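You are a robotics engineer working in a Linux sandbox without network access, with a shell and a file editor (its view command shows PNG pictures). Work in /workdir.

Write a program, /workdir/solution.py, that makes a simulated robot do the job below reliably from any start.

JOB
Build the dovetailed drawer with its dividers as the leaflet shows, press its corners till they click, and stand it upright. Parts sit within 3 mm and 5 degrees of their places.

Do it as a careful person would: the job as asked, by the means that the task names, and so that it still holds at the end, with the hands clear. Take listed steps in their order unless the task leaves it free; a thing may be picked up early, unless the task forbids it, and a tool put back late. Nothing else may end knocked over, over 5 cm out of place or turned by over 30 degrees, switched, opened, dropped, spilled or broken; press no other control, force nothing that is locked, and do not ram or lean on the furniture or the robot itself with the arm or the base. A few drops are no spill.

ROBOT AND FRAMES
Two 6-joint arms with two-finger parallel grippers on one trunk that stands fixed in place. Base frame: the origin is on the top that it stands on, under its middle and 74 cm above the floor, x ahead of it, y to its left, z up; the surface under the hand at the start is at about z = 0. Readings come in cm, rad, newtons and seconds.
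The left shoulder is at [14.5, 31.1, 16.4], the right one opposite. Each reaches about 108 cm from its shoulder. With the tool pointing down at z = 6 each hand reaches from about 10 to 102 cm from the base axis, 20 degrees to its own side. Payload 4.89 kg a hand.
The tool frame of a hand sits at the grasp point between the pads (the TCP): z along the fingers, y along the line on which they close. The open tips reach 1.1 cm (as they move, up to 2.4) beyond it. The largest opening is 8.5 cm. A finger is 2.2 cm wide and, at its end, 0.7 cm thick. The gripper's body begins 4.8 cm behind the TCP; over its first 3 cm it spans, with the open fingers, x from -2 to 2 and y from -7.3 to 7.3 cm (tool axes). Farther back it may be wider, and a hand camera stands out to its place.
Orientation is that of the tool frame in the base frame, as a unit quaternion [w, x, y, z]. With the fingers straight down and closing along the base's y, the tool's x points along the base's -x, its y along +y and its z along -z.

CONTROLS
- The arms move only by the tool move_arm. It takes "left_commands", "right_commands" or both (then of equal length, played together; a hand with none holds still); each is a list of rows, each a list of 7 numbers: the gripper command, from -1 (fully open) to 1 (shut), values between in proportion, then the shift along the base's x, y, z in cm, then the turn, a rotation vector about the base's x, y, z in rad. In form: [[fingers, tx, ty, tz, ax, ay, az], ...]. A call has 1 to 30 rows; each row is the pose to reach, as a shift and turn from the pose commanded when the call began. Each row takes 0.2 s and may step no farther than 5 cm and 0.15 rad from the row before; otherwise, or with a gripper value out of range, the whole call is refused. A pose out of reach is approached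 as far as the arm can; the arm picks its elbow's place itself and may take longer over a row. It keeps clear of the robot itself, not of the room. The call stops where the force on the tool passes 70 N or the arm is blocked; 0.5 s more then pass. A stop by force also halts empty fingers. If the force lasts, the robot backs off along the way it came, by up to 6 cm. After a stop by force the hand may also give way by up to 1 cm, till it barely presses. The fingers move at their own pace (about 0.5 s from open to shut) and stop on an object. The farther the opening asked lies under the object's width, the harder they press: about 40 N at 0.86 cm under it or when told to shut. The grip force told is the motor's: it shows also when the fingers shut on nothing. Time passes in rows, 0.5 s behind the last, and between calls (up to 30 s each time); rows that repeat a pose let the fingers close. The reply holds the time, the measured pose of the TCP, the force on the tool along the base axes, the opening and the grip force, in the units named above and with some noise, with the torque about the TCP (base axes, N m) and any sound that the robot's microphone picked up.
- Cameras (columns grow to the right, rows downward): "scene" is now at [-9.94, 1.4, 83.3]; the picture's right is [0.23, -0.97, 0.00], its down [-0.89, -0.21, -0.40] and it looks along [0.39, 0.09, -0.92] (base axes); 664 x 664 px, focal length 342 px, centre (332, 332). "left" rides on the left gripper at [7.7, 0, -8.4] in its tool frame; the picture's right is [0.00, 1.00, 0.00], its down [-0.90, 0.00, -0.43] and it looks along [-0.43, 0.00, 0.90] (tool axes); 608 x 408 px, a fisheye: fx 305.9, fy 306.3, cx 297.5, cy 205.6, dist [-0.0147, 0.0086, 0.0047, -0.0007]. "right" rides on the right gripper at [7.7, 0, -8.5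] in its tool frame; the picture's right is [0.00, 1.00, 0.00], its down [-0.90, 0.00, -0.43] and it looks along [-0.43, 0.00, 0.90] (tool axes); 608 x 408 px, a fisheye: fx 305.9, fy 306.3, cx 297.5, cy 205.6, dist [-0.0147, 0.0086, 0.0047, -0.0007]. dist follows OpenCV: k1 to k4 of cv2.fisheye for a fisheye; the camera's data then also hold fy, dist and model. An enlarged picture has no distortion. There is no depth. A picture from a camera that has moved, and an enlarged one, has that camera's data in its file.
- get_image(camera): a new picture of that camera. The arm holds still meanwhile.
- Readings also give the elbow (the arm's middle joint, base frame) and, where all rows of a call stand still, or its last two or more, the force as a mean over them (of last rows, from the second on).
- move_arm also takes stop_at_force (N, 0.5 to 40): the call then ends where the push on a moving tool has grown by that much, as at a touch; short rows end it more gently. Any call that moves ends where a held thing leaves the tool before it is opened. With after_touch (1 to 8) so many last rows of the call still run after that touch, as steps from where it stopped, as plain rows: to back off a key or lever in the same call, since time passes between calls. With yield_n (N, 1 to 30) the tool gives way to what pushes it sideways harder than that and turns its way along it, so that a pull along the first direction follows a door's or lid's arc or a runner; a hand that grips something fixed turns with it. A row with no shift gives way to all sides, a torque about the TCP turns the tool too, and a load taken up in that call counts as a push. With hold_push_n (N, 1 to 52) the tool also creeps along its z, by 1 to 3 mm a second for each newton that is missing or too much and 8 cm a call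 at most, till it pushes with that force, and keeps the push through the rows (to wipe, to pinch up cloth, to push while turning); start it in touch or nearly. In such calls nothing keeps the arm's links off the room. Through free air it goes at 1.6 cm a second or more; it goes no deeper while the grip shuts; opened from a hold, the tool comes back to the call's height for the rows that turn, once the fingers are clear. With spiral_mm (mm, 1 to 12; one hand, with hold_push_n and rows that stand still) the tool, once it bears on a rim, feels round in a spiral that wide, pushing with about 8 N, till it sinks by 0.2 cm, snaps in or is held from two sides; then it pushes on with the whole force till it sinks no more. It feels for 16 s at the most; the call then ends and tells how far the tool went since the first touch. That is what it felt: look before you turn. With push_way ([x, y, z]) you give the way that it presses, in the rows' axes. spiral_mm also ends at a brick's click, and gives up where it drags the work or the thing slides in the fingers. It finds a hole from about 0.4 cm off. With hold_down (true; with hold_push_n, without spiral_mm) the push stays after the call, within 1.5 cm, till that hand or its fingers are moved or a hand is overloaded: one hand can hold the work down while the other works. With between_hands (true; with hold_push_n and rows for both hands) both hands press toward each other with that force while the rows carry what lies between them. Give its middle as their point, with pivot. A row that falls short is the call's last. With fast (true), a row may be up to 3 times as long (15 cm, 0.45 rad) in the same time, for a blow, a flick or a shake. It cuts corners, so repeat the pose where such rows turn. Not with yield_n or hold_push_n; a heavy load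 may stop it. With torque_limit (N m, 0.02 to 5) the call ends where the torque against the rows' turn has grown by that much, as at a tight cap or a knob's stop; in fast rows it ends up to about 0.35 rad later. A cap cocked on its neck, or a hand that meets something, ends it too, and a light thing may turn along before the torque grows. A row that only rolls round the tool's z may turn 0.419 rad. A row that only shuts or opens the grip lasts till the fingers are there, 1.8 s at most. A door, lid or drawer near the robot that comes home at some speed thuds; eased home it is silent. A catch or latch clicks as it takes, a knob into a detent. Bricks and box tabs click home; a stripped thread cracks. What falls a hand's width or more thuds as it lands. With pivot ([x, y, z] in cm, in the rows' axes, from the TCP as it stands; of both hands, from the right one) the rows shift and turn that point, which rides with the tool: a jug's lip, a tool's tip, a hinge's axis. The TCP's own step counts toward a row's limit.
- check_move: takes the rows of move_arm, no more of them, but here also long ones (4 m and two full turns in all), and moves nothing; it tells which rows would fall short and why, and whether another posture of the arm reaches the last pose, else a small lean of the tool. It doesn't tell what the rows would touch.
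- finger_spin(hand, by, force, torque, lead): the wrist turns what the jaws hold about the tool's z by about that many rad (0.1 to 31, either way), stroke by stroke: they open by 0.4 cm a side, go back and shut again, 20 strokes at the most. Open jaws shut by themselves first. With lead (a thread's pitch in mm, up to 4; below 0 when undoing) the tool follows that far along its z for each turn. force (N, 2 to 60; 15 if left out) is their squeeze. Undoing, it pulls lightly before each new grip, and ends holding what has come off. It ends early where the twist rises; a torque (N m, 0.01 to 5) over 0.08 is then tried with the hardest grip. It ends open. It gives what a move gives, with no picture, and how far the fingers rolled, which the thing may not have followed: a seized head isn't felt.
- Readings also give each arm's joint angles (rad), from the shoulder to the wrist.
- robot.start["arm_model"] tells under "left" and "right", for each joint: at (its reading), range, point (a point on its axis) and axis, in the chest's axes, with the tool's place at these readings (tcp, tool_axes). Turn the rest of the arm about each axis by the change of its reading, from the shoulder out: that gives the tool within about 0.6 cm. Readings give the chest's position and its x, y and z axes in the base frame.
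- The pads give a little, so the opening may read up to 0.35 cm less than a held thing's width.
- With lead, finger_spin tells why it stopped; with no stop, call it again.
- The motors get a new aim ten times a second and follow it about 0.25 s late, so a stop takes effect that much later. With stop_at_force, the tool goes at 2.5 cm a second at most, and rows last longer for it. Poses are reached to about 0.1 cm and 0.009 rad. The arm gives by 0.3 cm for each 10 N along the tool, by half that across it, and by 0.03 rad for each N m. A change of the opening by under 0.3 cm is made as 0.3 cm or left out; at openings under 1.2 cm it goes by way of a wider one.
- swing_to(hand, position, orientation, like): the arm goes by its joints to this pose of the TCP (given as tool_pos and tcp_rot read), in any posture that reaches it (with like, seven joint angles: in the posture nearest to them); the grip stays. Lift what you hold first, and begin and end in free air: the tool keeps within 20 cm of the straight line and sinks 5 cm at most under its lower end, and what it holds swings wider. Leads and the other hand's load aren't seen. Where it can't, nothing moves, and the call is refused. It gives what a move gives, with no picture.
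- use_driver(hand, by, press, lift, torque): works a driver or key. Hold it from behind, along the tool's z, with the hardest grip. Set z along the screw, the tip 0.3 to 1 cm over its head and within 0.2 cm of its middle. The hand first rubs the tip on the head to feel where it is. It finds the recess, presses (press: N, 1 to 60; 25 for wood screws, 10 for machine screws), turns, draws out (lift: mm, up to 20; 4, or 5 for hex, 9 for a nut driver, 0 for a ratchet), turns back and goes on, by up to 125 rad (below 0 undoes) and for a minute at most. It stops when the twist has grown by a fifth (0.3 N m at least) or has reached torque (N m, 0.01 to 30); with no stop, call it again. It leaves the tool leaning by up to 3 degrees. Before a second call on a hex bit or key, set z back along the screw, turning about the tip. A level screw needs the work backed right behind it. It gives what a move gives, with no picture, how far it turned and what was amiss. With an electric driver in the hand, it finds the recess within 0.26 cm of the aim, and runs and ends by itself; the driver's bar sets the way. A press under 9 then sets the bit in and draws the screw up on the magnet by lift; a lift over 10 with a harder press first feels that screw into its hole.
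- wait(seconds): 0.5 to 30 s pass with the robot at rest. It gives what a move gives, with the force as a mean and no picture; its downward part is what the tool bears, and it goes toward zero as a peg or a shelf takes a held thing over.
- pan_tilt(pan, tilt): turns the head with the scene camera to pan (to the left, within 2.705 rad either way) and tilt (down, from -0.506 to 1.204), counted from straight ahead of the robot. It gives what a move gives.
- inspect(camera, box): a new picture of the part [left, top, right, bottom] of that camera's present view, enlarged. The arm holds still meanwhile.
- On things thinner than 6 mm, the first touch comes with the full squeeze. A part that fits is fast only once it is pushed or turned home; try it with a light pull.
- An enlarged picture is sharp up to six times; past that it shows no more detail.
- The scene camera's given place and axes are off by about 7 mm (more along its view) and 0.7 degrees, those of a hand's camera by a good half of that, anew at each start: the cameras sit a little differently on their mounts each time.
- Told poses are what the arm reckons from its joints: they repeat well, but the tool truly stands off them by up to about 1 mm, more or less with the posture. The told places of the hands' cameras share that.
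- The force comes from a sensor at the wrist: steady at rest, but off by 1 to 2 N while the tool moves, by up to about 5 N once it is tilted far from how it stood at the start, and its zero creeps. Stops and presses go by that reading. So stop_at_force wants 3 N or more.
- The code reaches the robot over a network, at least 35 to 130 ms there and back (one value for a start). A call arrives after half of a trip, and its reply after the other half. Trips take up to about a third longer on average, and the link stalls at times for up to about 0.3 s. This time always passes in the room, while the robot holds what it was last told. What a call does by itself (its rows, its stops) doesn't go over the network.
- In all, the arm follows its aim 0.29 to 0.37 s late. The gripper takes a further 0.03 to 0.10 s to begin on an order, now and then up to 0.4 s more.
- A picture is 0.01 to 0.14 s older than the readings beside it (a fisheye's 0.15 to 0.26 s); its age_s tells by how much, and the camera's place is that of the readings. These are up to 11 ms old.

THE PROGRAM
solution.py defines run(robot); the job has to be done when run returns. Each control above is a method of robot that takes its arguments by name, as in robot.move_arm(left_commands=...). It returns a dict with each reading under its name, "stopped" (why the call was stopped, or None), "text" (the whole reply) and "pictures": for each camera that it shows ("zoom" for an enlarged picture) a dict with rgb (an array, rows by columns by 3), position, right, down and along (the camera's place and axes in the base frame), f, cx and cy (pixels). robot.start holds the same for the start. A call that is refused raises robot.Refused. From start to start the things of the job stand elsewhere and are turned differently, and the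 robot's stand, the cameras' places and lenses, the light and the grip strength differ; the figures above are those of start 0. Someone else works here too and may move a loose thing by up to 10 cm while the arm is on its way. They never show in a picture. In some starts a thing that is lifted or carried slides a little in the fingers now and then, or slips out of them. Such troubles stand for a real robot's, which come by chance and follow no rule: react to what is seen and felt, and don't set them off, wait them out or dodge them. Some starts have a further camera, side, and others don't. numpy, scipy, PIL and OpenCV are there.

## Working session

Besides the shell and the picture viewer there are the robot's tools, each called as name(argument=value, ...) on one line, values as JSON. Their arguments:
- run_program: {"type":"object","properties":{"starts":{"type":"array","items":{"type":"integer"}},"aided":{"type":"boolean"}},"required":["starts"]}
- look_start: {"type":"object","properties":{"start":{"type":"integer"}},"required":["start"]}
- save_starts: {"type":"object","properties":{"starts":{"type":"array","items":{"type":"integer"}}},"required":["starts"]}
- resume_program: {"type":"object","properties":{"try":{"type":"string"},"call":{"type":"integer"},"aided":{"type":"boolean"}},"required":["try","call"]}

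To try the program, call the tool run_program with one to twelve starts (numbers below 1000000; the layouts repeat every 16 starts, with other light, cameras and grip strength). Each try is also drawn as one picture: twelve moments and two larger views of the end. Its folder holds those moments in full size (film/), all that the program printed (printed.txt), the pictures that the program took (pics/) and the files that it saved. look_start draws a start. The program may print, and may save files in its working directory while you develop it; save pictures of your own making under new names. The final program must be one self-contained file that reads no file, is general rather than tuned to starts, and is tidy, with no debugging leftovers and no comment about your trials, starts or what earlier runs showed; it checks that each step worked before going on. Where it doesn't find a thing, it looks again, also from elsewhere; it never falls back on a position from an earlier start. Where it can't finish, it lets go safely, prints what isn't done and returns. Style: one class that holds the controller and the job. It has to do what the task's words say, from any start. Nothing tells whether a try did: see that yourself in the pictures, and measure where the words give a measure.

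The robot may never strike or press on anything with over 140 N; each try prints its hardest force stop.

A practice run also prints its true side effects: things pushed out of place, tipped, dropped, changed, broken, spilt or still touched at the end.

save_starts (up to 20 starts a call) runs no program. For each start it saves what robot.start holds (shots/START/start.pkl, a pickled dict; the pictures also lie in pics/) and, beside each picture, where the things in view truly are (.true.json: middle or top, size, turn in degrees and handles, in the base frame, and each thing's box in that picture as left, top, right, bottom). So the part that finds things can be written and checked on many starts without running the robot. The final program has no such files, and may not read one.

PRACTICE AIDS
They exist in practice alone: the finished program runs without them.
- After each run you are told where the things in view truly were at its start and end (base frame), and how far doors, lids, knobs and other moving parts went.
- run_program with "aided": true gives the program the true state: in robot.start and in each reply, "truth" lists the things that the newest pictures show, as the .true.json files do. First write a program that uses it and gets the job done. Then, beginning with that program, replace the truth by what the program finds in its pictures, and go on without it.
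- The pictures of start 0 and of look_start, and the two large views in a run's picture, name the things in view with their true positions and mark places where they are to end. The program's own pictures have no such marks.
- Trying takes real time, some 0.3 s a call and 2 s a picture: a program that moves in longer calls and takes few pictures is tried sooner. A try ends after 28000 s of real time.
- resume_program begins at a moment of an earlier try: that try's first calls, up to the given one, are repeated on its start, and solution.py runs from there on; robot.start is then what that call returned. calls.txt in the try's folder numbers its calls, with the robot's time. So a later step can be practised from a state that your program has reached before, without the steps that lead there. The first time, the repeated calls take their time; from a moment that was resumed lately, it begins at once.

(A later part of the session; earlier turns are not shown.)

run_program(starts=[116,117,118,119,120,121,122,123,124,125,126,127])

```text
start 116: the program ran to its end; ended at 1001 s after 419 calls; force stops 0; side effects: none; picture: runs/059_start116/film.png
truly, at the start (base frame, cm): left drawer side middle [31.4, 17.2, 0.7], turned -4.0 degrees; drawer bottom middle [45.6, -28.1, 9.9], turned 79.0 degrees; long divider middle [21.5, -11.5, 2.9], turned -22.0 degrees; short divider middle [18.7, -18.6, 2.9], turned -22.0 degrees; long divider middle [20.1, -15.0, 2.9], turned -22.0 degrees; short divider middle [17.2, -22.1, 2.9], turned -22.0 degrees; drawer front middle [29.6, 30.7, 1.5], turned -81.0 degrees; drawer back middle [27.9, 40.2, 0.5], turned -96.0 degrees; right drawer side middle [26.0, 55.1, 0.5], turned 32.0 degrees; drawer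 leaflet middle [69.2, 15.1, 13.3], turned -90.0 degrees; bottom holder middle [45.4, -28.1, 1.7], turned -11.0 degrees; board holder middle [19.4, -16.8, 1.4], turned -112.0 degrees; carpenter pencil middle [70.0, 52.0, 0.4], turned 75.0 degrees
truly, at the end (base frame, cm): left drawer side middle [35.6, 15.9, 3.0], turned 10.0 degrees; drawer bottom middle [37.3, 7.1, 1.4], turned -170.0 degrees; long divider middle [36.9, 9.9, 3.5], turned -170.0 degrees; short divider middle [34.3, 6.5, 3.5], turned 100.0 degrees; long divider middle [37.9, 4.2, 3.5], turned 10.0 degrees; short divider middle [40.6, 7.6, 3.5], turned -80.0 degrees; drawer front middle [26.7, 5.2, 3.0], turned 10.0 degrees; drawer back middle [47.0, 8.7, 3.0], turned 10.0 degrees; right drawer side middle [38.7, -1.9, 3.0], turned 10.0 degrees
405 s: the bottom does not go in
LEANT the left wrist leant on something, up to 6 N
The drawer is built and stands upright.

start 117: the program ran to its end; ended at 1045 s after 412 calls; force stops 0; side effects: none; picture: runs/059_start117/film.png
truly, at the start (base frame, cm): left drawer side middle [31.5, -8.2, 0.7], turned -158.0 degrees; drawer bottom middle [44.4, -38.5, 9.9], turned 91.0 degrees; long divider middle [28.4, -28.9, 2.9], turned -30.0 degrees; short divider middle [24.6, -35.5, 2.9], turned -30.0 degrees; long divider middle [26.5, -32.2, 2.9], turned -30.0 degrees; short divider middle [22.6, -38.8, 2.9], turned -30.0 degrees; drawer front middle [32.8, 16.7, 1.5], turned -84.0 degrees; drawer back middle [36.1, 24.7, 0.5], turned -94.0 degrees; right drawer side middle [23.1, 38.1, 0.5], turned 13.0 degrees; drawer leaflet middle [64.4, -15.1, 13.3], turned -88.0 degrees; bottom holder middle [44.2, -38.5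, 1.7], turned 1.0 degrees; board holder middle [25.5, -33.8, 1.4], turned -120.0 degrees; carpenter pencil middle [65.0, 37.0, 0.4], turned 75.0 degrees
truly, at the end (base frame, cm): left drawer side middle [28.4, 0.9, 3.0], turned -10.0 degrees; drawer bottom middle [27.0, -7.9, 1.4], turned 170.0 degrees; long divider middle [27.5, -5.1, 3.5], turned -10.0 degrees; short divider middle [23.9, -7.5, 3.5], turned 80.0 degrees; long divider middle [26.6, -10.8, 3.5], turned 170.0 degrees; short divider middle [30.2, -8.5, 3.5], turned -99.0 degrees; drawer front middle [16.4, -6.1, 3.0], turned -10.0 degrees; drawer back middle [36.7, -9.6, 3.0], turned -10.0 degrees; right drawer side middle [25.3, -16.8, 3.0], turned -10.0 degrees; bottom holder middle [44.1, -38.5, 1.7], turned 1.0 degrees; board holder middle [25.5, -33.9, 1.4], turned -120.0 degrees
The drawer is built and stands upright.

start 118: the program ran to its end; ended at 1030 s after 422 calls; force stops 0; side effects: none; picture: runs/059_start118/film.png
truly, at the start (base frame, cm): left drawer side middle [31.8, 4.8, 0.7], turned 180.0 degrees; drawer bottom middle [44.7, -31.6, 9.9], turned 108.0 degrees; long divider middle [19.2, -20.6, 2.9], turned 13.0 degrees; short divider middle [20.9, -28.0, 2.9], turned 13.0 degrees; long divider middle [20.1, -24.3, 2.9], turned 13.0 degrees; short divider middle [21.8, -31.7, 2.9], turned 13.0 degrees; drawer front middle [35.3, 21.4, 1.5], turned -78.0 degrees; drawer back middle [26.9, 34.5, 0.5], turned -109.0 degrees; right drawer side middle [45.6, 49.7, 0.5], turned -29.0 degrees; drawer leaflet middle [67.2, -9.0, 13.3], turned -89.0 degrees; carpenter pencil middle [70.0, 42.0, 0.4], turned 75.0 degrees; bottom holder middle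 [44.5, -31.6, 1.7], turned 18.0 degrees
truly, at the end (base frame, cm): left drawer side middle [35.0, 3.9, 3.0], turned 31.0 degrees; drawer bottom middle [39.8, -3.7, 1.4], turned -148.0 degrees; long divider middle [38.3, -1.2, 3.5], turned 32.0 degrees; short divider middle [37.1, -5.3, 3.5], turned -59.0 degrees; long divider middle [41.4, -6.1, 3.5], turned 31.0 degrees; short divider middle [42.6, -2.0, 3.5], turned -59.0 degrees; drawer front middle [30.6, -9.3, 3.0], turned 31.0 degrees; drawer back middle [48.2, 1.4, 3.0], turned 31.0 degrees; right drawer side middle [44.3, -11.5, 3.0], turned 31.0 degrees
409 s: the bottom does not go in
The drawer is built and stands upright.

start 119: the program ran to its end; ended at 1040 s after 440 calls; force stops 0; side effects: none; picture: runs/059_start119/film.png
truly, at the start (base frame, cm): left drawer side middle [31.7, 3.2, 0.7], turned -4.0 degrees; drawer bottom middle [36.7, -37.7, 9.9], turned 61.0 degrees; long divider middle [18.6, -18.4, 2.9], turned 4.0 degrees; short divider middle [19.2, -26.0, 2.9], turned 4.0 degrees; long divider middle [18.9, -22.2, 2.9], turned 4.0 degrees; short divider middle [19.5, -29.8, 2.9], turned 4.0 degrees; drawer front middle [26.0, 19.3, 1.5], turned -85.0 degrees; drawer back middle [35.2, 33.8, 0.5], turned -77.0 degrees; right drawer side middle [36.3, 51.5, 0.5], turned -165.0 degrees; drawer leaflet middle [66.1, -8.3, 13.3], turned -96.0 degrees; carpenter pencil middle [70.0, 42.0, 0.4], turned 75.0 degrees
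truly, at the end (base frame, cm): left drawer side middle [29.5, 6.0, 3.0], turned -11.0 degrees; drawer bottom middle [28.0, -2.9, 1.4], turned 169.0 degrees; long divider middle [28.5, -0.1, 3.5], turned -11.0 degrees; short divider middle [24.8, -2.3, 3.5], turned -101.0 degrees; long divider middle [27.3, -5.8, 3.5], turned 169.0 degrees; short divider middle [31.1, -3.5, 3.5], turned 79.0 degrees; drawer front middle [17.3, -0.8, 3.0], turned -11.0 degrees; drawer back middle [37.5, -4.8, 3.0], turned -11.0 degrees; right drawer side middle [25.9, -11.7, 3.0], turned -11.0 degrees; bottom holder middle [36.5, -37.6, 1.7], turned -29.0 degrees
327 s: the bottom is not where it was
892 s: the second short divider slipped out of the fingers
The drawer is built and stands upright.

start 120: the program ran to its end; ended at 1333 s after 495 calls; force stops 0; side effects: none; picture: runs/059_start120/film.png
truly, at the start (base frame, cm): left drawer side middle [33.0, -17.6, 0.7], turned -48.0 degrees; drawer bottom middle [43.7, -47.2, 9.9], turned 92.0 degrees; long divider middle [24.2, -32.0, 2.9], turned -4.0 degrees; short divider middle [23.7, -39.6, 2.9], turned -4.0 degrees; long divider middle [24.0, -35.8, 2.9], turned -4.0 degrees; short divider middle [24.8, -43.5, 2.9], turned -4.0 degrees; drawer front middle [16.4, 10.4, 1.5], turned -88.0 degrees; drawer back middle [23.0, 19.9, 0.5], turned -93.0 degrees; right drawer side middle [25.9, 30.3, 0.5], turned 174.0 degrees; drawer leaflet middle [62.8, -11.0, 13.3], turned -97.0 degrees; bottom holder middle [43.5, -47.2, 1.7], turned 2.0 degrees; board holder middle [23.9, -37.7, 1.4], turned -94.0 degrees
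truly, at the end (base frame, cm): left drawer side middle [47.2, -0.5, 0.6], turned 52.0 degrees; drawer bottom middle [43.1, -37.1, 9.6], turned 92.0 degrees; long divider middle [24.2, -32.0, 2.9], turned -4.0 degrees; short divider middle [23.7, -39.6, 2.9], turned -4.0 degrees; long divider middle [24.0, -35.8, 2.9], turned -4.0 degrees; short divider middle [24.8, -43.5, 2.9], turned -4.0 degrees; drawer front middle [40.8, -8.9, 9.7], turned 52.0 degrees; drawer back middle [53.5, 7.4, 9.5], turned 52.0 degrees; right drawer side middle [25.9, 30.3, 0.5], turned 174.0 degrees; bottom holder middle [43.1, -47.2, 1.7], turned 2.0 degrees; board holder middle [23.9, -37.7, 1.4], turned -94.0 degrees
388 s: the drawer is not where it was
486 s: the bottom does not go in
579 s: the bottom does not go in
609 s: the drawer is not where it was
650 s: the bottom has slid in the fingers
743 s: the bottom has slid in the fingers
815 s: the bottom does not go in
903 s: the bottom does not go in
933 s: the bottom has slid in the fingers
1025 s: the bottom does not go in
1136 s: there is no room to take the bottom
1304 s: the bottom does not go in
Not done: fit the bottom; fit the right side; press the corners; stand the drawer upright; fit the first long divider; fit the second long divider; fit the first short divider; fit the second short divider; check the drawer; make the corners click

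start 121: the program ran to its end; ended at 1019 s after 413 calls; force stops 0; side effects: none; picture: runs/059_start121/film.png
truly, at the start (base frame, cm): left drawer side middle [30.2, 11.6, 0.7], turned 166.0 degrees; drawer bottom middle [49.0, -22.2, 9.9], turned 97.0 degrees; long divider middle [20.3, -14.4, 2.9], turned 1.0 degrees; short divider middle [20.5, -22.0, 2.9], turned 1.0 degrees; long divider middle [20.4, -18.2, 2.9], turned 1.0 degrees; short divider middle [20.5, -25.8, 2.9], turned 1.0 degrees; drawer front middle [37.6, 32.6, 1.5], turned -82.0 degrees; drawer back middle [31.9, 41.6, 0.5], turned -94.0 degrees; right drawer side middle [38.0, 52.8, 0.5], turned -163.0 degrees; drawer leaflet middle [64.3, 14.2, 13.3], turned -92.0 degrees; carpenter pencil middle [70.0, 52.0, 0.4], turned 75.0 degrees; bottom holder middle [48.8, -22.3, 1.7], turned 7.0 degrees; board holder middle [20.4, -20.1, 1.4], turned -89.0 degrees
truly, at the end (base frame, cm): left drawer side middle [34.8, 14.2, 3.0], turned 21.0 degrees; drawer bottom middle [38.2, 5.9, 1.4], turned -159.0 degrees; long divider middle [37.2, 8.6, 3.5], turned 21.0 degrees; short divider middle [35.2, 4.7, 3.5], turned -69.0 degrees; long divider middle [39.3, 3.2, 3.5], turned 21.0 degrees; short divider middle [41.2, 7.0, 3.5], turned -69.0 degrees; drawer front middle [28.1, 2.0, 3.0], turned 21.0 degrees; drawer back middle [47.4, 9.3, 3.0], turned 21.0 degrees; right drawer side middle [41.2, -2.7, 3.0], turned 21.0 degrees
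782 s: the second long divider does not go in
The drawer is built and stands upright.

start 122: the program ran to its end; ended at 1015 s after 402 calls; force stops 0; side effects: none; picture: runs/059_start122/film.png
truly, at the start (base frame, cm): left drawer side middle [32.5, 14.3, 0.7], turned 119.0 degrees; drawer bottom middle [53.3, -12.1, 9.9], turned 118.0 degrees; long divider middle [31.9, -6.1, 2.9], turned -21.0 degrees; short divider middle [29.2, -13.2, 2.9], turned -21.0 degrees; long divider middle [30.6, -9.6, 2.9], turned -21.0 degrees; short divider middle [27.8, -16.7, 2.9], turned -21.0 degrees; drawer front middle [27.4, 42.9, 1.5], turned -83.0 degrees; drawer back middle [31.0, 54.3, 0.5], turned -86.0 degrees; right drawer side middle [25.0, 70.8, 0.5], turned -75.0 degrees; drawer leaflet middle [61.4, 28.8, 13.3], turned -71.0 degrees; bottom holder middle [53.1, -12.2, 1.7], turned 28.0 degrees; board holder middle [29.9, -11.4, 1.4], turned -111.0 degrees
truly, at the end (base frame, cm): left drawer side middle [33.8, 22.3, 3.0], turned 30.0 degrees; drawer bottom middle [38.4, 14.6, 1.4], turned -150.0 degrees; long divider middle [37.1, 17.1, 3.5], turned -150.0 degrees; short divider middle [35.7, 13.0, 3.5], turned -60.0 degrees; long divider middle [40.0, 12.1, 3.5], turned 30.0 degrees; short divider middle [41.3, 16.2, 3.5], turned -60.0 degrees; drawer front middle [29.1, 9.1, 3.0], turned 30.0 degrees; drawer back middle [46.9, 19.5, 3.0], turned 30.0 degrees; right drawer side middle [42.8, 6.7, 3.0], turned 30.0 degrees
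176 s: the back is not where it was
The drawer is built and stands upright.

start 123: the program crashed; ended at 902 s after 339 calls; force stops 0; side effects: none; picture: runs/059_start123/film.png
truly, at the start (base frame, cm): left drawer side middle [39.6, 14.1, 0.7], turned -70.0 degrees; drawer bottom middle [43.7, -19.8, 9.9], turned 90.0 degrees; long divider middle [19.0, -13.3, 2.9], turned 33.0 degrees; short divider middle [23.1, -19.7, 2.9], turned 33.0 degrees; long divider middle [21.0, -16.5, 2.9], turned 33.0 degrees; short divider middle [25.2, -22.8, 2.9], turned 33.0 degrees; drawer front middle [34.0, 30.8, 1.5], turned -87.0 degrees; drawer back middle [25.6, 41.1, 0.5], turned -105.0 degrees; right drawer side middle [27.5, 59.1, 0.5], turned -87.0 degrees; drawer leaflet middle [66.6, 8.5, 13.3], turned -87.0 degrees; bottom holder middle [43.5, -19.8, 1.7], turned 0.0 degrees; carpenter pencil middle [70.0, 52.0, 0.4], turned 75.0 degrees; board holder middle [22.1, -18.1, 1.4], turned -57.0 degrees
truly, at the end (base frame, cm): left drawer side middle [36.3, 23.2, 10.7], turned 102.0 degrees; drawer bottom middle [43.7, -19.8, 9.9], turned 90.0 degrees; long divider middle [19.0, -13.3, 2.9], turned 33.0 degrees; short divider middle [23.1, -19.7, 2.9], turned 33.0 degrees; long divider middle [21.0, -16.5, 2.9], turned 33.0 degrees; short divider middle [25.2, -22.8, 2.9], turned 33.0 degrees; drawer front middle [34.0, 30.8, 1.5], turned -87.0 degrees; drawer back middle [39.4, 14.7, 0.7], turned 124.0 degrees; right drawer side middle [27.5, 59.1, 0.5], turned -87.0 degrees
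   ~~~~~~~^^
  File "solution.py", line 1972, in build
    while steps and self.persist(*steps[0][1:]):
                    ~~~~~~~~~~~~^^^^^^^^^^^^^^^
  File "solution.py", line 2027, in new
    r = old(self, *a, **k)
  File "solution.py", line 1954, in persist
    trouble = self.attempt(step, *arguments)
  File "solution.py", line 1944, in attempt
    step(*arguments)
    ~~~~^^^^^^^^^^^^
  File "solution.py", line 1832, in fit_walls
    self.fit_in(name)
    ~~~~~~~~~~~^^^^^^
  File "solution.py", line 1802, in fit_in
    hand = self.fetch(part, drawer.pose)
  File "solution.py", line 2027, in new
    r = old(self, *a, **k)
  File "solution.py", line 1645, in fetch
    hand = next((hand for hand in HANDS if self.held[hand] is part), None) or self.pick_up(part, base)
                                                                              ~~~~~~~~~~~~^^^^^^^^^^^^
  File "solution.py", line 1563, in pick_up
    self.find(part)
    ~~~~~~~~~^^^^^^
  File "solution.py", line 1263, in find
    self.retrieve(part, place) if part.fallen else self.locate(part, self.overview(place))
    ~~~~~~~~~~~~~^^^^^^^^^^^^^
  File "solution.py", line 1228, in retrieve
    views = [view for sight in sights for view in self.overview(place, sight)]
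                                                  ~~~~~~~~~~~~~^^^^^^^^^^^^^^
  File "solution.py", line 1192, in overview
    return [self.view(hand, place + block((-20, 20), (-20, 20), [0]), 0)]
            ~~~~~~~~~^^^^^^^^^^^^^^^^^^^^^^^^^^^^^^^^^^^^^^^^^^^^^^^^^^^
  File "solution.py", line 1152, in view
    view.screens = self.screens(hand, self.tool(hand))
                   ~~~~~~~~~~~~^^^^^^^^^^^^^^^^^^^^^^^
  File "solution.py", line 1134, in screens
    mine, theirs = self.sections(hand, tool), self.sections(other, self.tool(other))
                   ~~~~~~~~~~~~~^^^^^^^^^^^^
  File "solution.py", line 1033, in sections
    return vars(arm_balls(self.arms[hand], joints_for(self.arms[hand], tool), self.opening(hand)))
                ~~~~~~~~~^^^^^^^^^^^^^^^^^^^^^^^^^^^^^^^^^^^^^^^^^^^^^^^^^^^^^^^^^^^^^^^^^^^^^^^^
  File "solution.py", line 714, in arm_balls
    tool, c = posture(arm, joints)
              ~~~~~~~^^^^^^^^^^^^^
  File "solution.py", line 664, in posture
    azimuth, shoulder, elbow, pitch, tilt, roll = joints * [-arm.side, 1, 1, 1, 1, arm.side]
                                                  ~~~~~~~^~~~~~~~~~~~~~~~~~~~~~~~~~~~~~~~~~~
TypeError: can't multiply sequence by non-int of type 'NoneType'

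start 124: the program ran to its end; ended at 1002 s after 399 calls; force stops 0; side effects: none; picture: runs/059_start124/film.png
truly, at the start (base frame, cm): left drawer side middle [46.2, -16.3, 0.7], turned -142.0 degrees; drawer bottom middle [50.9, -41.3, 9.9], turned 75.0 degrees; long divider middle [22.2, -30.2, 2.9], turned 17.0 degrees; short divider middle [24.4, -37.4, 2.9], turned 17.0 degrees; long divider middle [23.3, -33.8, 2.9], turned 17.0 degrees; short divider middle [25.5, -41.1, 2.9], turned 17.0 degrees; drawer front middle [30.7, 11.5, 1.5], turned -93.0 degrees; drawer back middle [26.6, 25.0, 0.5], turned -98.0 degrees; right drawer side middle [26.3, 36.8, 0.5], turned -16.0 degrees; drawer leaflet middle [70.1, -7.5, 13.3], turned -90.0 degrees; bottom holder middle [50.6, -41.3, 1.7], turned -15.0 degrees; carpenter pencil middle [70.0, 32.0, 0.4], turned 75.0 degrees
truly, at the end (base frame, cm): left drawer side middle [33.6, -4.4, 3.0], turned -10.0 degrees; drawer bottom middle [32.2, -13.3, 1.4], turned -10.0 degrees; long divider middle [32.8, -10.5, 3.5], turned 169.0 degrees; short divider middle [29.1, -12.7, 3.5], turned -101.0 degrees; long divider middle [31.7, -16.2, 3.5], turned 169.0 degrees; short divider middle [35.4, -13.9, 3.5], turned -101.0 degrees; drawer front middle [21.5, -11.4, 3.0], turned -10.0 degrees; drawer back middle [41.8, -15.1, 3.0], turned -10.0 degrees; right drawer side middle [30.3, -22.1, 3.0], turned -10.0 degrees; bottom holder middle [50.5, -41.2, 1.7], turned -14.0 degrees; board holder middle [23.8, -35.5, 1.4], turned -73.0 degrees
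The drawer is built and stands upright.

start 125: the program ran to its end; ended at 908 s after 372 calls; force stops 0; side effects: none; picture: runs/059_start125/film.png
truly, at the start (base frame, cm): left drawer side middle [27.2, -8.1, 0.7], turned -54.0 degrees; drawer bottom middle [58.8, -26.8, 9.9], turned 110.0 degrees; long divider middle [25.0, -24.7, 2.9], turned 22.0 degrees; short divider middle [27.9, -31.8, 2.9], turned 22.0 degrees; long divider middle [26.5, -28.3, 2.9], turned 22.0 degrees; short divider middle [29.4, -35.3, 2.9], turned 22.0 degrees; drawer front middle [22.5, 19.6, 1.5], turned -84.0 degrees; drawer back middle [23.7, 29.5, 0.5], turned -96.0 degrees; right drawer side middle [37.8, 43.2, 0.5], turned -153.0 degrees; drawer leaflet middle [64.3, 10.7, 13.3], turned -84.0 degrees; bottom holder middle [58.6, -26.9, 1.7], turned 20.0 degrees; carpenter pencil middle [70.0, 42.0, 0.4], turned 75.0 degrees; board holder middle [27.2, -30.0, 1.4], turned -68.0 degrees
truly, at the end (base frame, cm): left drawer side middle [32.0, 5.7, 3.0], turned 0.0 degrees; drawer bottom middle [32.2, -3.3, 1.4], turned 0.0 degrees; long divider middle [32.2, -0.4, 3.5], turned 0.0 degrees; short divider middle [28.9, -3.3, 3.5], turned -90.0 degrees; long divider middle [32.1, -6.2, 3.5], turned 180.0 degrees; short divider middle [35.4, -3.3, 3.5], turned -90.0 degrees; drawer front middle [21.4, -3.3, 3.0], turned 0.0 degrees; drawer back middle [42.0, -3.3, 3.0], turned 0.0 degrees; right drawer side middle [32.0, -12.3, 3.0], turned 0.0 degrees
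The drawer is built and stands upright.

start 126: the program ran to its end; ended at 1197 s after 472 calls; force stops 0; side effects: none; picture: runs/059_start126/film.png
truly, at the start (base frame, cm): left drawer side middle [34.8, 12.9, 0.7], turned 162.0 degrees; drawer bottom middle [48.8, -13.2, 9.9], turned 74.0 degrees; long divider middle [20.7, 2.1, 2.9], turned -1.0 degrees; short divider middle [20.5, -5.5, 2.9], turned -1.0 degrees; long divider middle [20.6, -1.7, 2.9], turned -1.0 degrees; short divider middle [20.5, -9.3, 2.9], turned -1.0 degrees; drawer front middle [24.1, 41.5, 1.5], turned -88.0 degrees; drawer back middle [30.8, 50.7, 0.5], turned -92.0 degrees; right drawer side middle [24.8, 65.9, 0.5], turned 128.0 degrees; board holder middle [20.6, -3.6, 1.4], turned -91.0 degrees; bottom holder middle [48.6, -13.2, 1.7], turned -16.0 degrees; drawer leaflet middle [68.0, 25.4, 13.3], turned -92.0 degrees
truly, at the end (base frame, cm): left drawer side middle [35.7, 22.1, 3.0], turned 29.0 degrees; drawer bottom middle [40.2, 14.3, 1.4], turned 29.0 degrees; long divider middle [38.9, 16.8, 3.5], turned 29.0 degrees; short divider middle [37.5, 12.7, 3.5], turned -62.0 degrees; long divider middle [41.6, 11.7, 3.5], turned 29.0 degrees; short divider middle [43.0, 15.8, 3.5], turned -62.0 degrees; drawer front middle [30.7, 9.1, 3.0], turned 29.0 degrees; drawer back middle [48.8, 19.0, 3.0], turned 29.0 degrees; right drawer side middle [44.4, 6.3, 3.0], turned 29.0 degrees
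285 s: the front has slid in the fingers
510 s: the right side slipped out of the fingers
783 s: the first long divider does not go in
815 s: the first long divider has slid in the fingers
1059 s: the second short divider slipped out of the fingers
The drawer is built and stands upright.

start 127: the program ran to its end; ended at 974 s after 412 calls; force stops 0; side effects: none; picture: runs/059_start127/film.png
truly, at the start (base frame, cm): left drawer side middle [34.9, -4.2, 0.7], turned -20.0 degrees; drawer bottom middle [48.2, -26.6, 9.9], turned 71.0 degrees; long divider middle [28.9, -25.0, 2.9], turned 10.0 degrees; short divider middle [30.2, -32.5, 2.9], turned 10.0 degrees; long divider middle [29.5, -28.8, 2.9], turned 10.0 degrees; short divider middle [30.8, -36.3, 2.9], turned 10.0 degrees; drawer front middle [34.4, 21.0, 1.5], turned -99.0 degrees; drawer back middle [30.0, 30.5, 0.5], turned -90.0 degrees; right drawer side middle [34.1, 45.7, 0.5], turned -65.0 degrees; drawer leaflet middle [69.5, -7.9, 13.3], turned -89.0 degrees; bottom holder middle [48.0, -26.5, 1.7], turned -19.0 degrees; carpenter pencil middle [70.0, 42.0, 0.4], turned 75.0 degrees; board holder middle [29.8, -30.7, 1.4], turned -80.0 degrees
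truly, at the end (base frame, cm): left drawer side middle [30.0, 5.9, 3.0], turned 0.0 degrees; drawer bottom middle [30.2, -3.1, 1.4], turned -180.0 degrees; long divider middle [30.2, -0.2, 3.5], turned -180.0 degrees; short divider middle [27.0, -3.2, 3.5], turned -90.0 degrees; long divider middle [30.2, -6.0, 3.5], turned 0.0 degrees; short divider middle [33.4, -3.1, 3.5], turned 90.0 degrees; drawer front middle [19.4, -3.1, 3.0], turned 0.0 degrees; drawer back middle [40.0, -3.1, 3.0], turned 0.0 degrees; right drawer side middle [30.0, -12.1, 3.0], turned 0.0 degrees
850 s: the second short divider slipped out of the fingers
The drawer is built and stands upright.
```

```bash
cd /workdir; awk '/STEP lay_down/,0' runs/059_start123/log.txt | cut -c1-210 | head -90
```

```text
[45 t139 c27] STEP lay_down rss 275
[45 t139 c28] site [39.58 14.05  0.7 ] x-70.1 y19.9 up[-0. -0.  1.] same
[45 t139 c28] STEP fit_walls rss 275
[48 t145 c28] spot left back [25.62 41.02  0.49] x167.3 y75.8 up[-1. -0. -0.] share 0.90 seen 225
[50 t148 c28] TROUBLE the back is not where it was < spot < pick_up < fetch < fit_in < fit_walls < attempt
[50 t148 c28] spot left back [25.62 41.02  0.49] x167.3 y75.8 up[-1. -0. -0.] share 0.38 seen 213
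[53 t157 c28] vantage left True [24.41 31.99 34.88] along [-0.01  0.39 -0.92]
[54 t157 c29] locate back views 1 [30.9  39.57  0.52] x167.3 y75.8 up[-1. -0. -0.] merit 0.94 ok True
[58 t168 c30] spot left back [30.89 39.46  0.51] x153.5 y75.6 up[-1.  0. -0.] share 0.85 seen 263
[60 t171 c30] spot left back [30.87 39.45  0.5 ] x136.4 y75.6 up[-1.  0. -0.] share 0.81 seen 268
[63 t178 c30] clasp left back hold w5.6 o0 lean 30 at [31.2  39.34  2.36] along [-0.49  0.13 -0.86] opening 5.61 force [-0.12 -1.05 -0.21]
[64 t181 c30] fetched back by left width 5.61 along [-0.49  0.13 -0.86] place [42.36  6.39 10.03] along [ 0.29 -0.81 -0.5 ]
[68 t200 c32] vantage right True [36.15 -5.06 11.93] along [ 0.56  0.65 -0.51]
[70 t200 c33] gauge back share 0.69 seen 367 slid 0.15 cm 0.3 deg
[70 t200 c33] look back close False share 0.69/0.91 misfit [ 0.09 -0.06  6.31  0.08 -0.05  6.31]
[76 t207 c35] look back close True share 0.80/0.87 misfit [ 0.01 -0.01  1.37  0.03 -0.01  1.37]
[77 t207 c35]    reply None | row 9 (left hand): the force on the tool changed by as much as was asked; the comman
[79 t215 c35]    reply None | row 3 (left hand): the force on the tool changed by as much as was asked; the comman
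[81 t220 c35]    reply None | row 4 (left hand): the force on the tool changed by as much as was asked; the comman
[83 t224 c35]    reply snap | row 4 (left hand): the force on the tool changed by as much as was asked; the comman
[84 t229 c35] TROUBLE the back does not go in < sink < fit_in < fit_walls < attempt < persist < build
[84 t229 c35] sunk [ 0.05 -0.01  0.47  0.06 -0.02  0.47] force [-1.2  1.6 -1.1]
[88 t245 c35] fetched back by left width 5.61 along [ 0.3  -0.81 -0.51] place [42.22  6.44 10.17] along [ 0.3  -0.81 -0.5 ]
[91 t256 c37] vantage right True [36.07 -5.07 11.81] along [ 0.56  0.65 -0.51]
[93 t256 c38] TROUBLE the drawer is not where it was < look < fit_in < fit_walls < attempt < persist < build
[93 t256 c38] look back close False share 0.80/0.11 misfit [-0.06 -0.07  6.46 -0.06 -0.06  6.46]
[98 t273 c38] vantage right True [34.58  5.4  34.72] along [ 0.2   0.36 -0.91]
[99 t273 c39] locate left side views 1 [58.7  -2.5   0.52] x-88.1 y1.9 up[-0.  0.  1.] merit 0.42 ok False
[100 t277 c40] vantage right True [43.05 15.43 34.66] along [ 0.2   0.36 -0.91]
[101 t277 c40] locate left side views 1 [58.2  13.72  0.52] x-88.1 y1.9 up[-0.  0.  1.] merit 0.38 ok False
[102 t280 c41] vantage right True [44.49  1.45 35.82] along [ 0.2   0.06 -0.98]
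[103 t280 c42] locate left side views 1 [58.41  8.12  0.52] x-87.7 y2.3 up[-0.  0.  1.] merit 0.46 ok False
[104 t285 c42] vantage right True [27.18 14.92 34.92] along [ 0.01  0.39 -0.92]
[105 t285 c44] locate left side views 1 [33.49 29.52  0.52] x-2.6 y87.4 up[-0.  0.  1.] merit 0.29 ok False
[106 t289 c44] vantage right True [26.    0.06 36.06] along [ 0.07  0.13 -0.99]
[107 t289 c45] locate left side views 1 [35.77 -3.53  0.72] x0.4 y90.4 up[-0.  0.  1.] merit 0.28 ok False
[108 t295 c46] vantage right True [45.43 38.49 34.62] along [ 0.1   0.4  -0.91]
[109 t295 c46] locate left side views 1 [72.73 53.3   0.52] x-105.7 y-15.7 up[-0.  0.  1.] merit 0.26 ok False
[110 t299 c47] vantage right True [29.5  41.9  35.38] along [-0.06  0.3  -0.95]
[111 t299 c48] locate left side views 1 [26.27 59.05  0.52] x-84.3 y5.7 up[-0.  0.  1.] merit 0.40 ok False
[113 t309 c49] vantage right True [ 51.01 -26.33  35.83] along [-0.04  0.21 -0.98]
[114 t309 c49] locate left side views 1 [60.45 -3.12  0.52] x-88.0 y2.0 up[-0.  0.  1.] merit 0.34 ok False
[115 t314 c50] vantage right True [ 29.79 -24.42  35.84] along [-0.14  0.16 -0.98]
[116 t314 c51] locate left side views 1 [27.03 -7.76  0.52] x179.0 y-91.0 up[-0.  0.  1.] merit 0.18 ok False
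[118 t323 c51] vantage right True [47.95 48.84 27.64] along [ 0.    0.75 -0.66]
[119 t323 c52] locate left side views 1 [72.62 94.75  0.52] x90.2 y-179.8 up[-0.  0.  1.] merit 0.61 ok False
[120 t328 c52] vantage right True [32.55 47.57 31.02] along [-0.19  0.72 -0.66]
[121 t328 c53] locate left side views 1 [20.29 90.84  0.52] x-73.0 y17.0 up[-0.  0.  1.] merit 0.37 ok False
[123 t340 c54] vantage right True [ 46.57 -44.51  35.82] along [ 0.19 -0.1  -0.98]
[124 t340 c55] locate left side views 1 [ 49.09 -65.53   0.52] x179.0 y-91.0 up[-0.  0.  1.] merit 0.29 ok False
[125 t345 c55] vantage right True [ 26.47 -48.45  39.99] along [ 0.1  -0.1  -0.99]
[126 t345 c56] locate left side views 1 [ 31.43 -71.21   0.52] x0.2 y90.2 up[-0.  0.  1.] merit 0.25 ok False
[126 t345 c56] TROUBLE the left side is nowhere to be seen < find < fit_in < fit_walls < attempt < persist < build < run
[128 t351 c56] vantage right True [ 27.95 -72.67  35.85] along [ 0.2  -0.06 -0.98]
[129 t351 c57] locate left side views 1 [ 59.04 -77.     0.52] x90.2 y-179.8 up[-0.  0.  1.] merit 0.44 ok False
[130 t358 c58] vantage right True [ 29.52 -49.41  35.87] along [-0.09  0.19 -0.98]
[131 t358 c59] locate left side views 1 [ 29.76 -65.     0.52] x0.2 y90.2 up[-0.  0.  1.] merit 0.28 ok False
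[132 t362 c59] vantage right True [ 44.97 -50.28  35.79] along [ 0.04  0.21 -0.98]
[133 t362 c60] locate left side views 1 [ 53.34 -64.99   0.52] x179.0 y-91.0 up[-0.  0.  1.] merit 0.28 ok False
[134 t367 c61] vantage right True [ 24.49 -27.54  35.86] along [-0.06  0.2  -0.98]
[135 t367 c62] locate left side views 1 [19.14  4.48  0.72] x-89.8 y0.2 up[-0.  0.  1.] merit 0.26 ok False
[136 t371 c62] vantage right True [ 45.64 -26.98  35.88] along [-0.01  0.21 -0.98]
[137 t371 c63] locate left side views 1 [58.8  -2.32  0.52] x-88.0 y2.0 up[-0.  0.  1.] merit 0.39 ok False
[138 t375 c63] vantage right True [30.95 -8.59 34.68] along [-0.2   0.36 -0.91]
[139 t375 c64] locate left side views 1 [19.47  4.76  0.72] x-89.8 y0.2 up[-0.  0.  1.] merit 0.27 ok False
[140 t380 c65] vantage right True [45.64 -2.99 35.85] along [-0.01  0.21 -0.98]
[141 t380 c66] locate left side views 1 [58.86 -2.72  0.52] x-87.5 y2.5 up[-0.  0.  1.] merit 0.45 ok False
[142 t385 c66] vantage right True [29.78 24.54 35.86] along [-0.18  0.11 -0.98]
[143 t385 c67] locate left side views 1 [35.71 24.09  0.72] x179.5 y-90.5 up[-0.  0.  1.] merit 0.28 ok False
[144 t389 c68] vantage right True [45.68 20.94 35.8 ] along [-0.01  0.21 -0.98]
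[145 t389 c69] locate left side views 1 [59.4   7.44  0.52] x-88.0 y2.0 up[-0.  0.  1.] merit 0.42 ok False
[146 t394 c70] vantage right True [31.57 40.73 34.88] along [-0.18  0.34 -0.92]
[147 t394 c70] locate left side views 1 [34.84 29.41  0.52] x-1.4 y88.6 up[-0.  0.  1.] merit 0.22 ok False
[148 t397 c71] vantage right True [44.58 39.54 34.83] along [ 0.09  0.38 -0.92]
[149 t397 c72] locate left side views 1 [29.48 57.86  0.52] x90.4 y-179.6 up[-0.  0.  1.] merit 0.19 ok False
[150 t402 c72] vantage right True [32.56 47.67 31.05] along [-0.19  0.72 -0.66]
[151 t402 c73] locate left side views 1 [15.8  89.88  0.52] x108.4 y-161.6 up[-0.  0.  1.] merit 0.37 ok False
[152 t408 c74] vantage right True [48.03 48.84 27.62] along [ 0.    0.75 -0.67]
[153 t408 c74] locate left side views 1 [72.79 94.85  0.52] x90.4 y-179.6 up[-0.  0.  1.] merit 0.59 ok False
[153 t408 c74] TROUBLE the left side is nowhere to be seen < find < fit_in < fit_walls < attempt < persist < build < run
[154 t410 c75] vantage right False [48.03 48.84 27.64] along [ 0.    0.75 -0.67]
[154 t410 c75] locate left side views 0 [72.79 94.85  0.52] x90.4 y-179.6 up[-0.  0.  1.] merit 0.00 ok False
[155 t412 c75] vantage right True [48.03 48.84 27.64] along [ 0.    0.75 -0.67]
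[156 t412 c76] locate left side views 1 [72.79 91.64  0.52] x-89.6 y0.4 up[-0.  0.  1.] merit 0.54 ok False
[157 t418 c76] vantage right True [32.55 47.57 31.01] along [-0.2   0.72 -0.66]
[158 t418 c77] locate left side views 1 [19.92 91.69  0.52] x-70.4 y19.6 up[-0.  0.  1.] merit 0.36 ok False
[159 t423 c78] vantage right True [45.47 38.45 34.64] along [ 0.11  0.4  -0.91]
[160 t423 c79] locate left side views 1 [33.52 29.52  0.52] x-0.3 y89.7 up[-0.  0.  1.] merit 0.27 ok False
[161 t427 c80] vantage right True [29.51 41.92 35.35] along [-0.06  0.31 -0.95]
[162 t427 c80] locate left side views 1 [26.1  59.01  0.52] x-83.8 y6.2 up[-0.  0.  1.] merit 0.45 ok False
```

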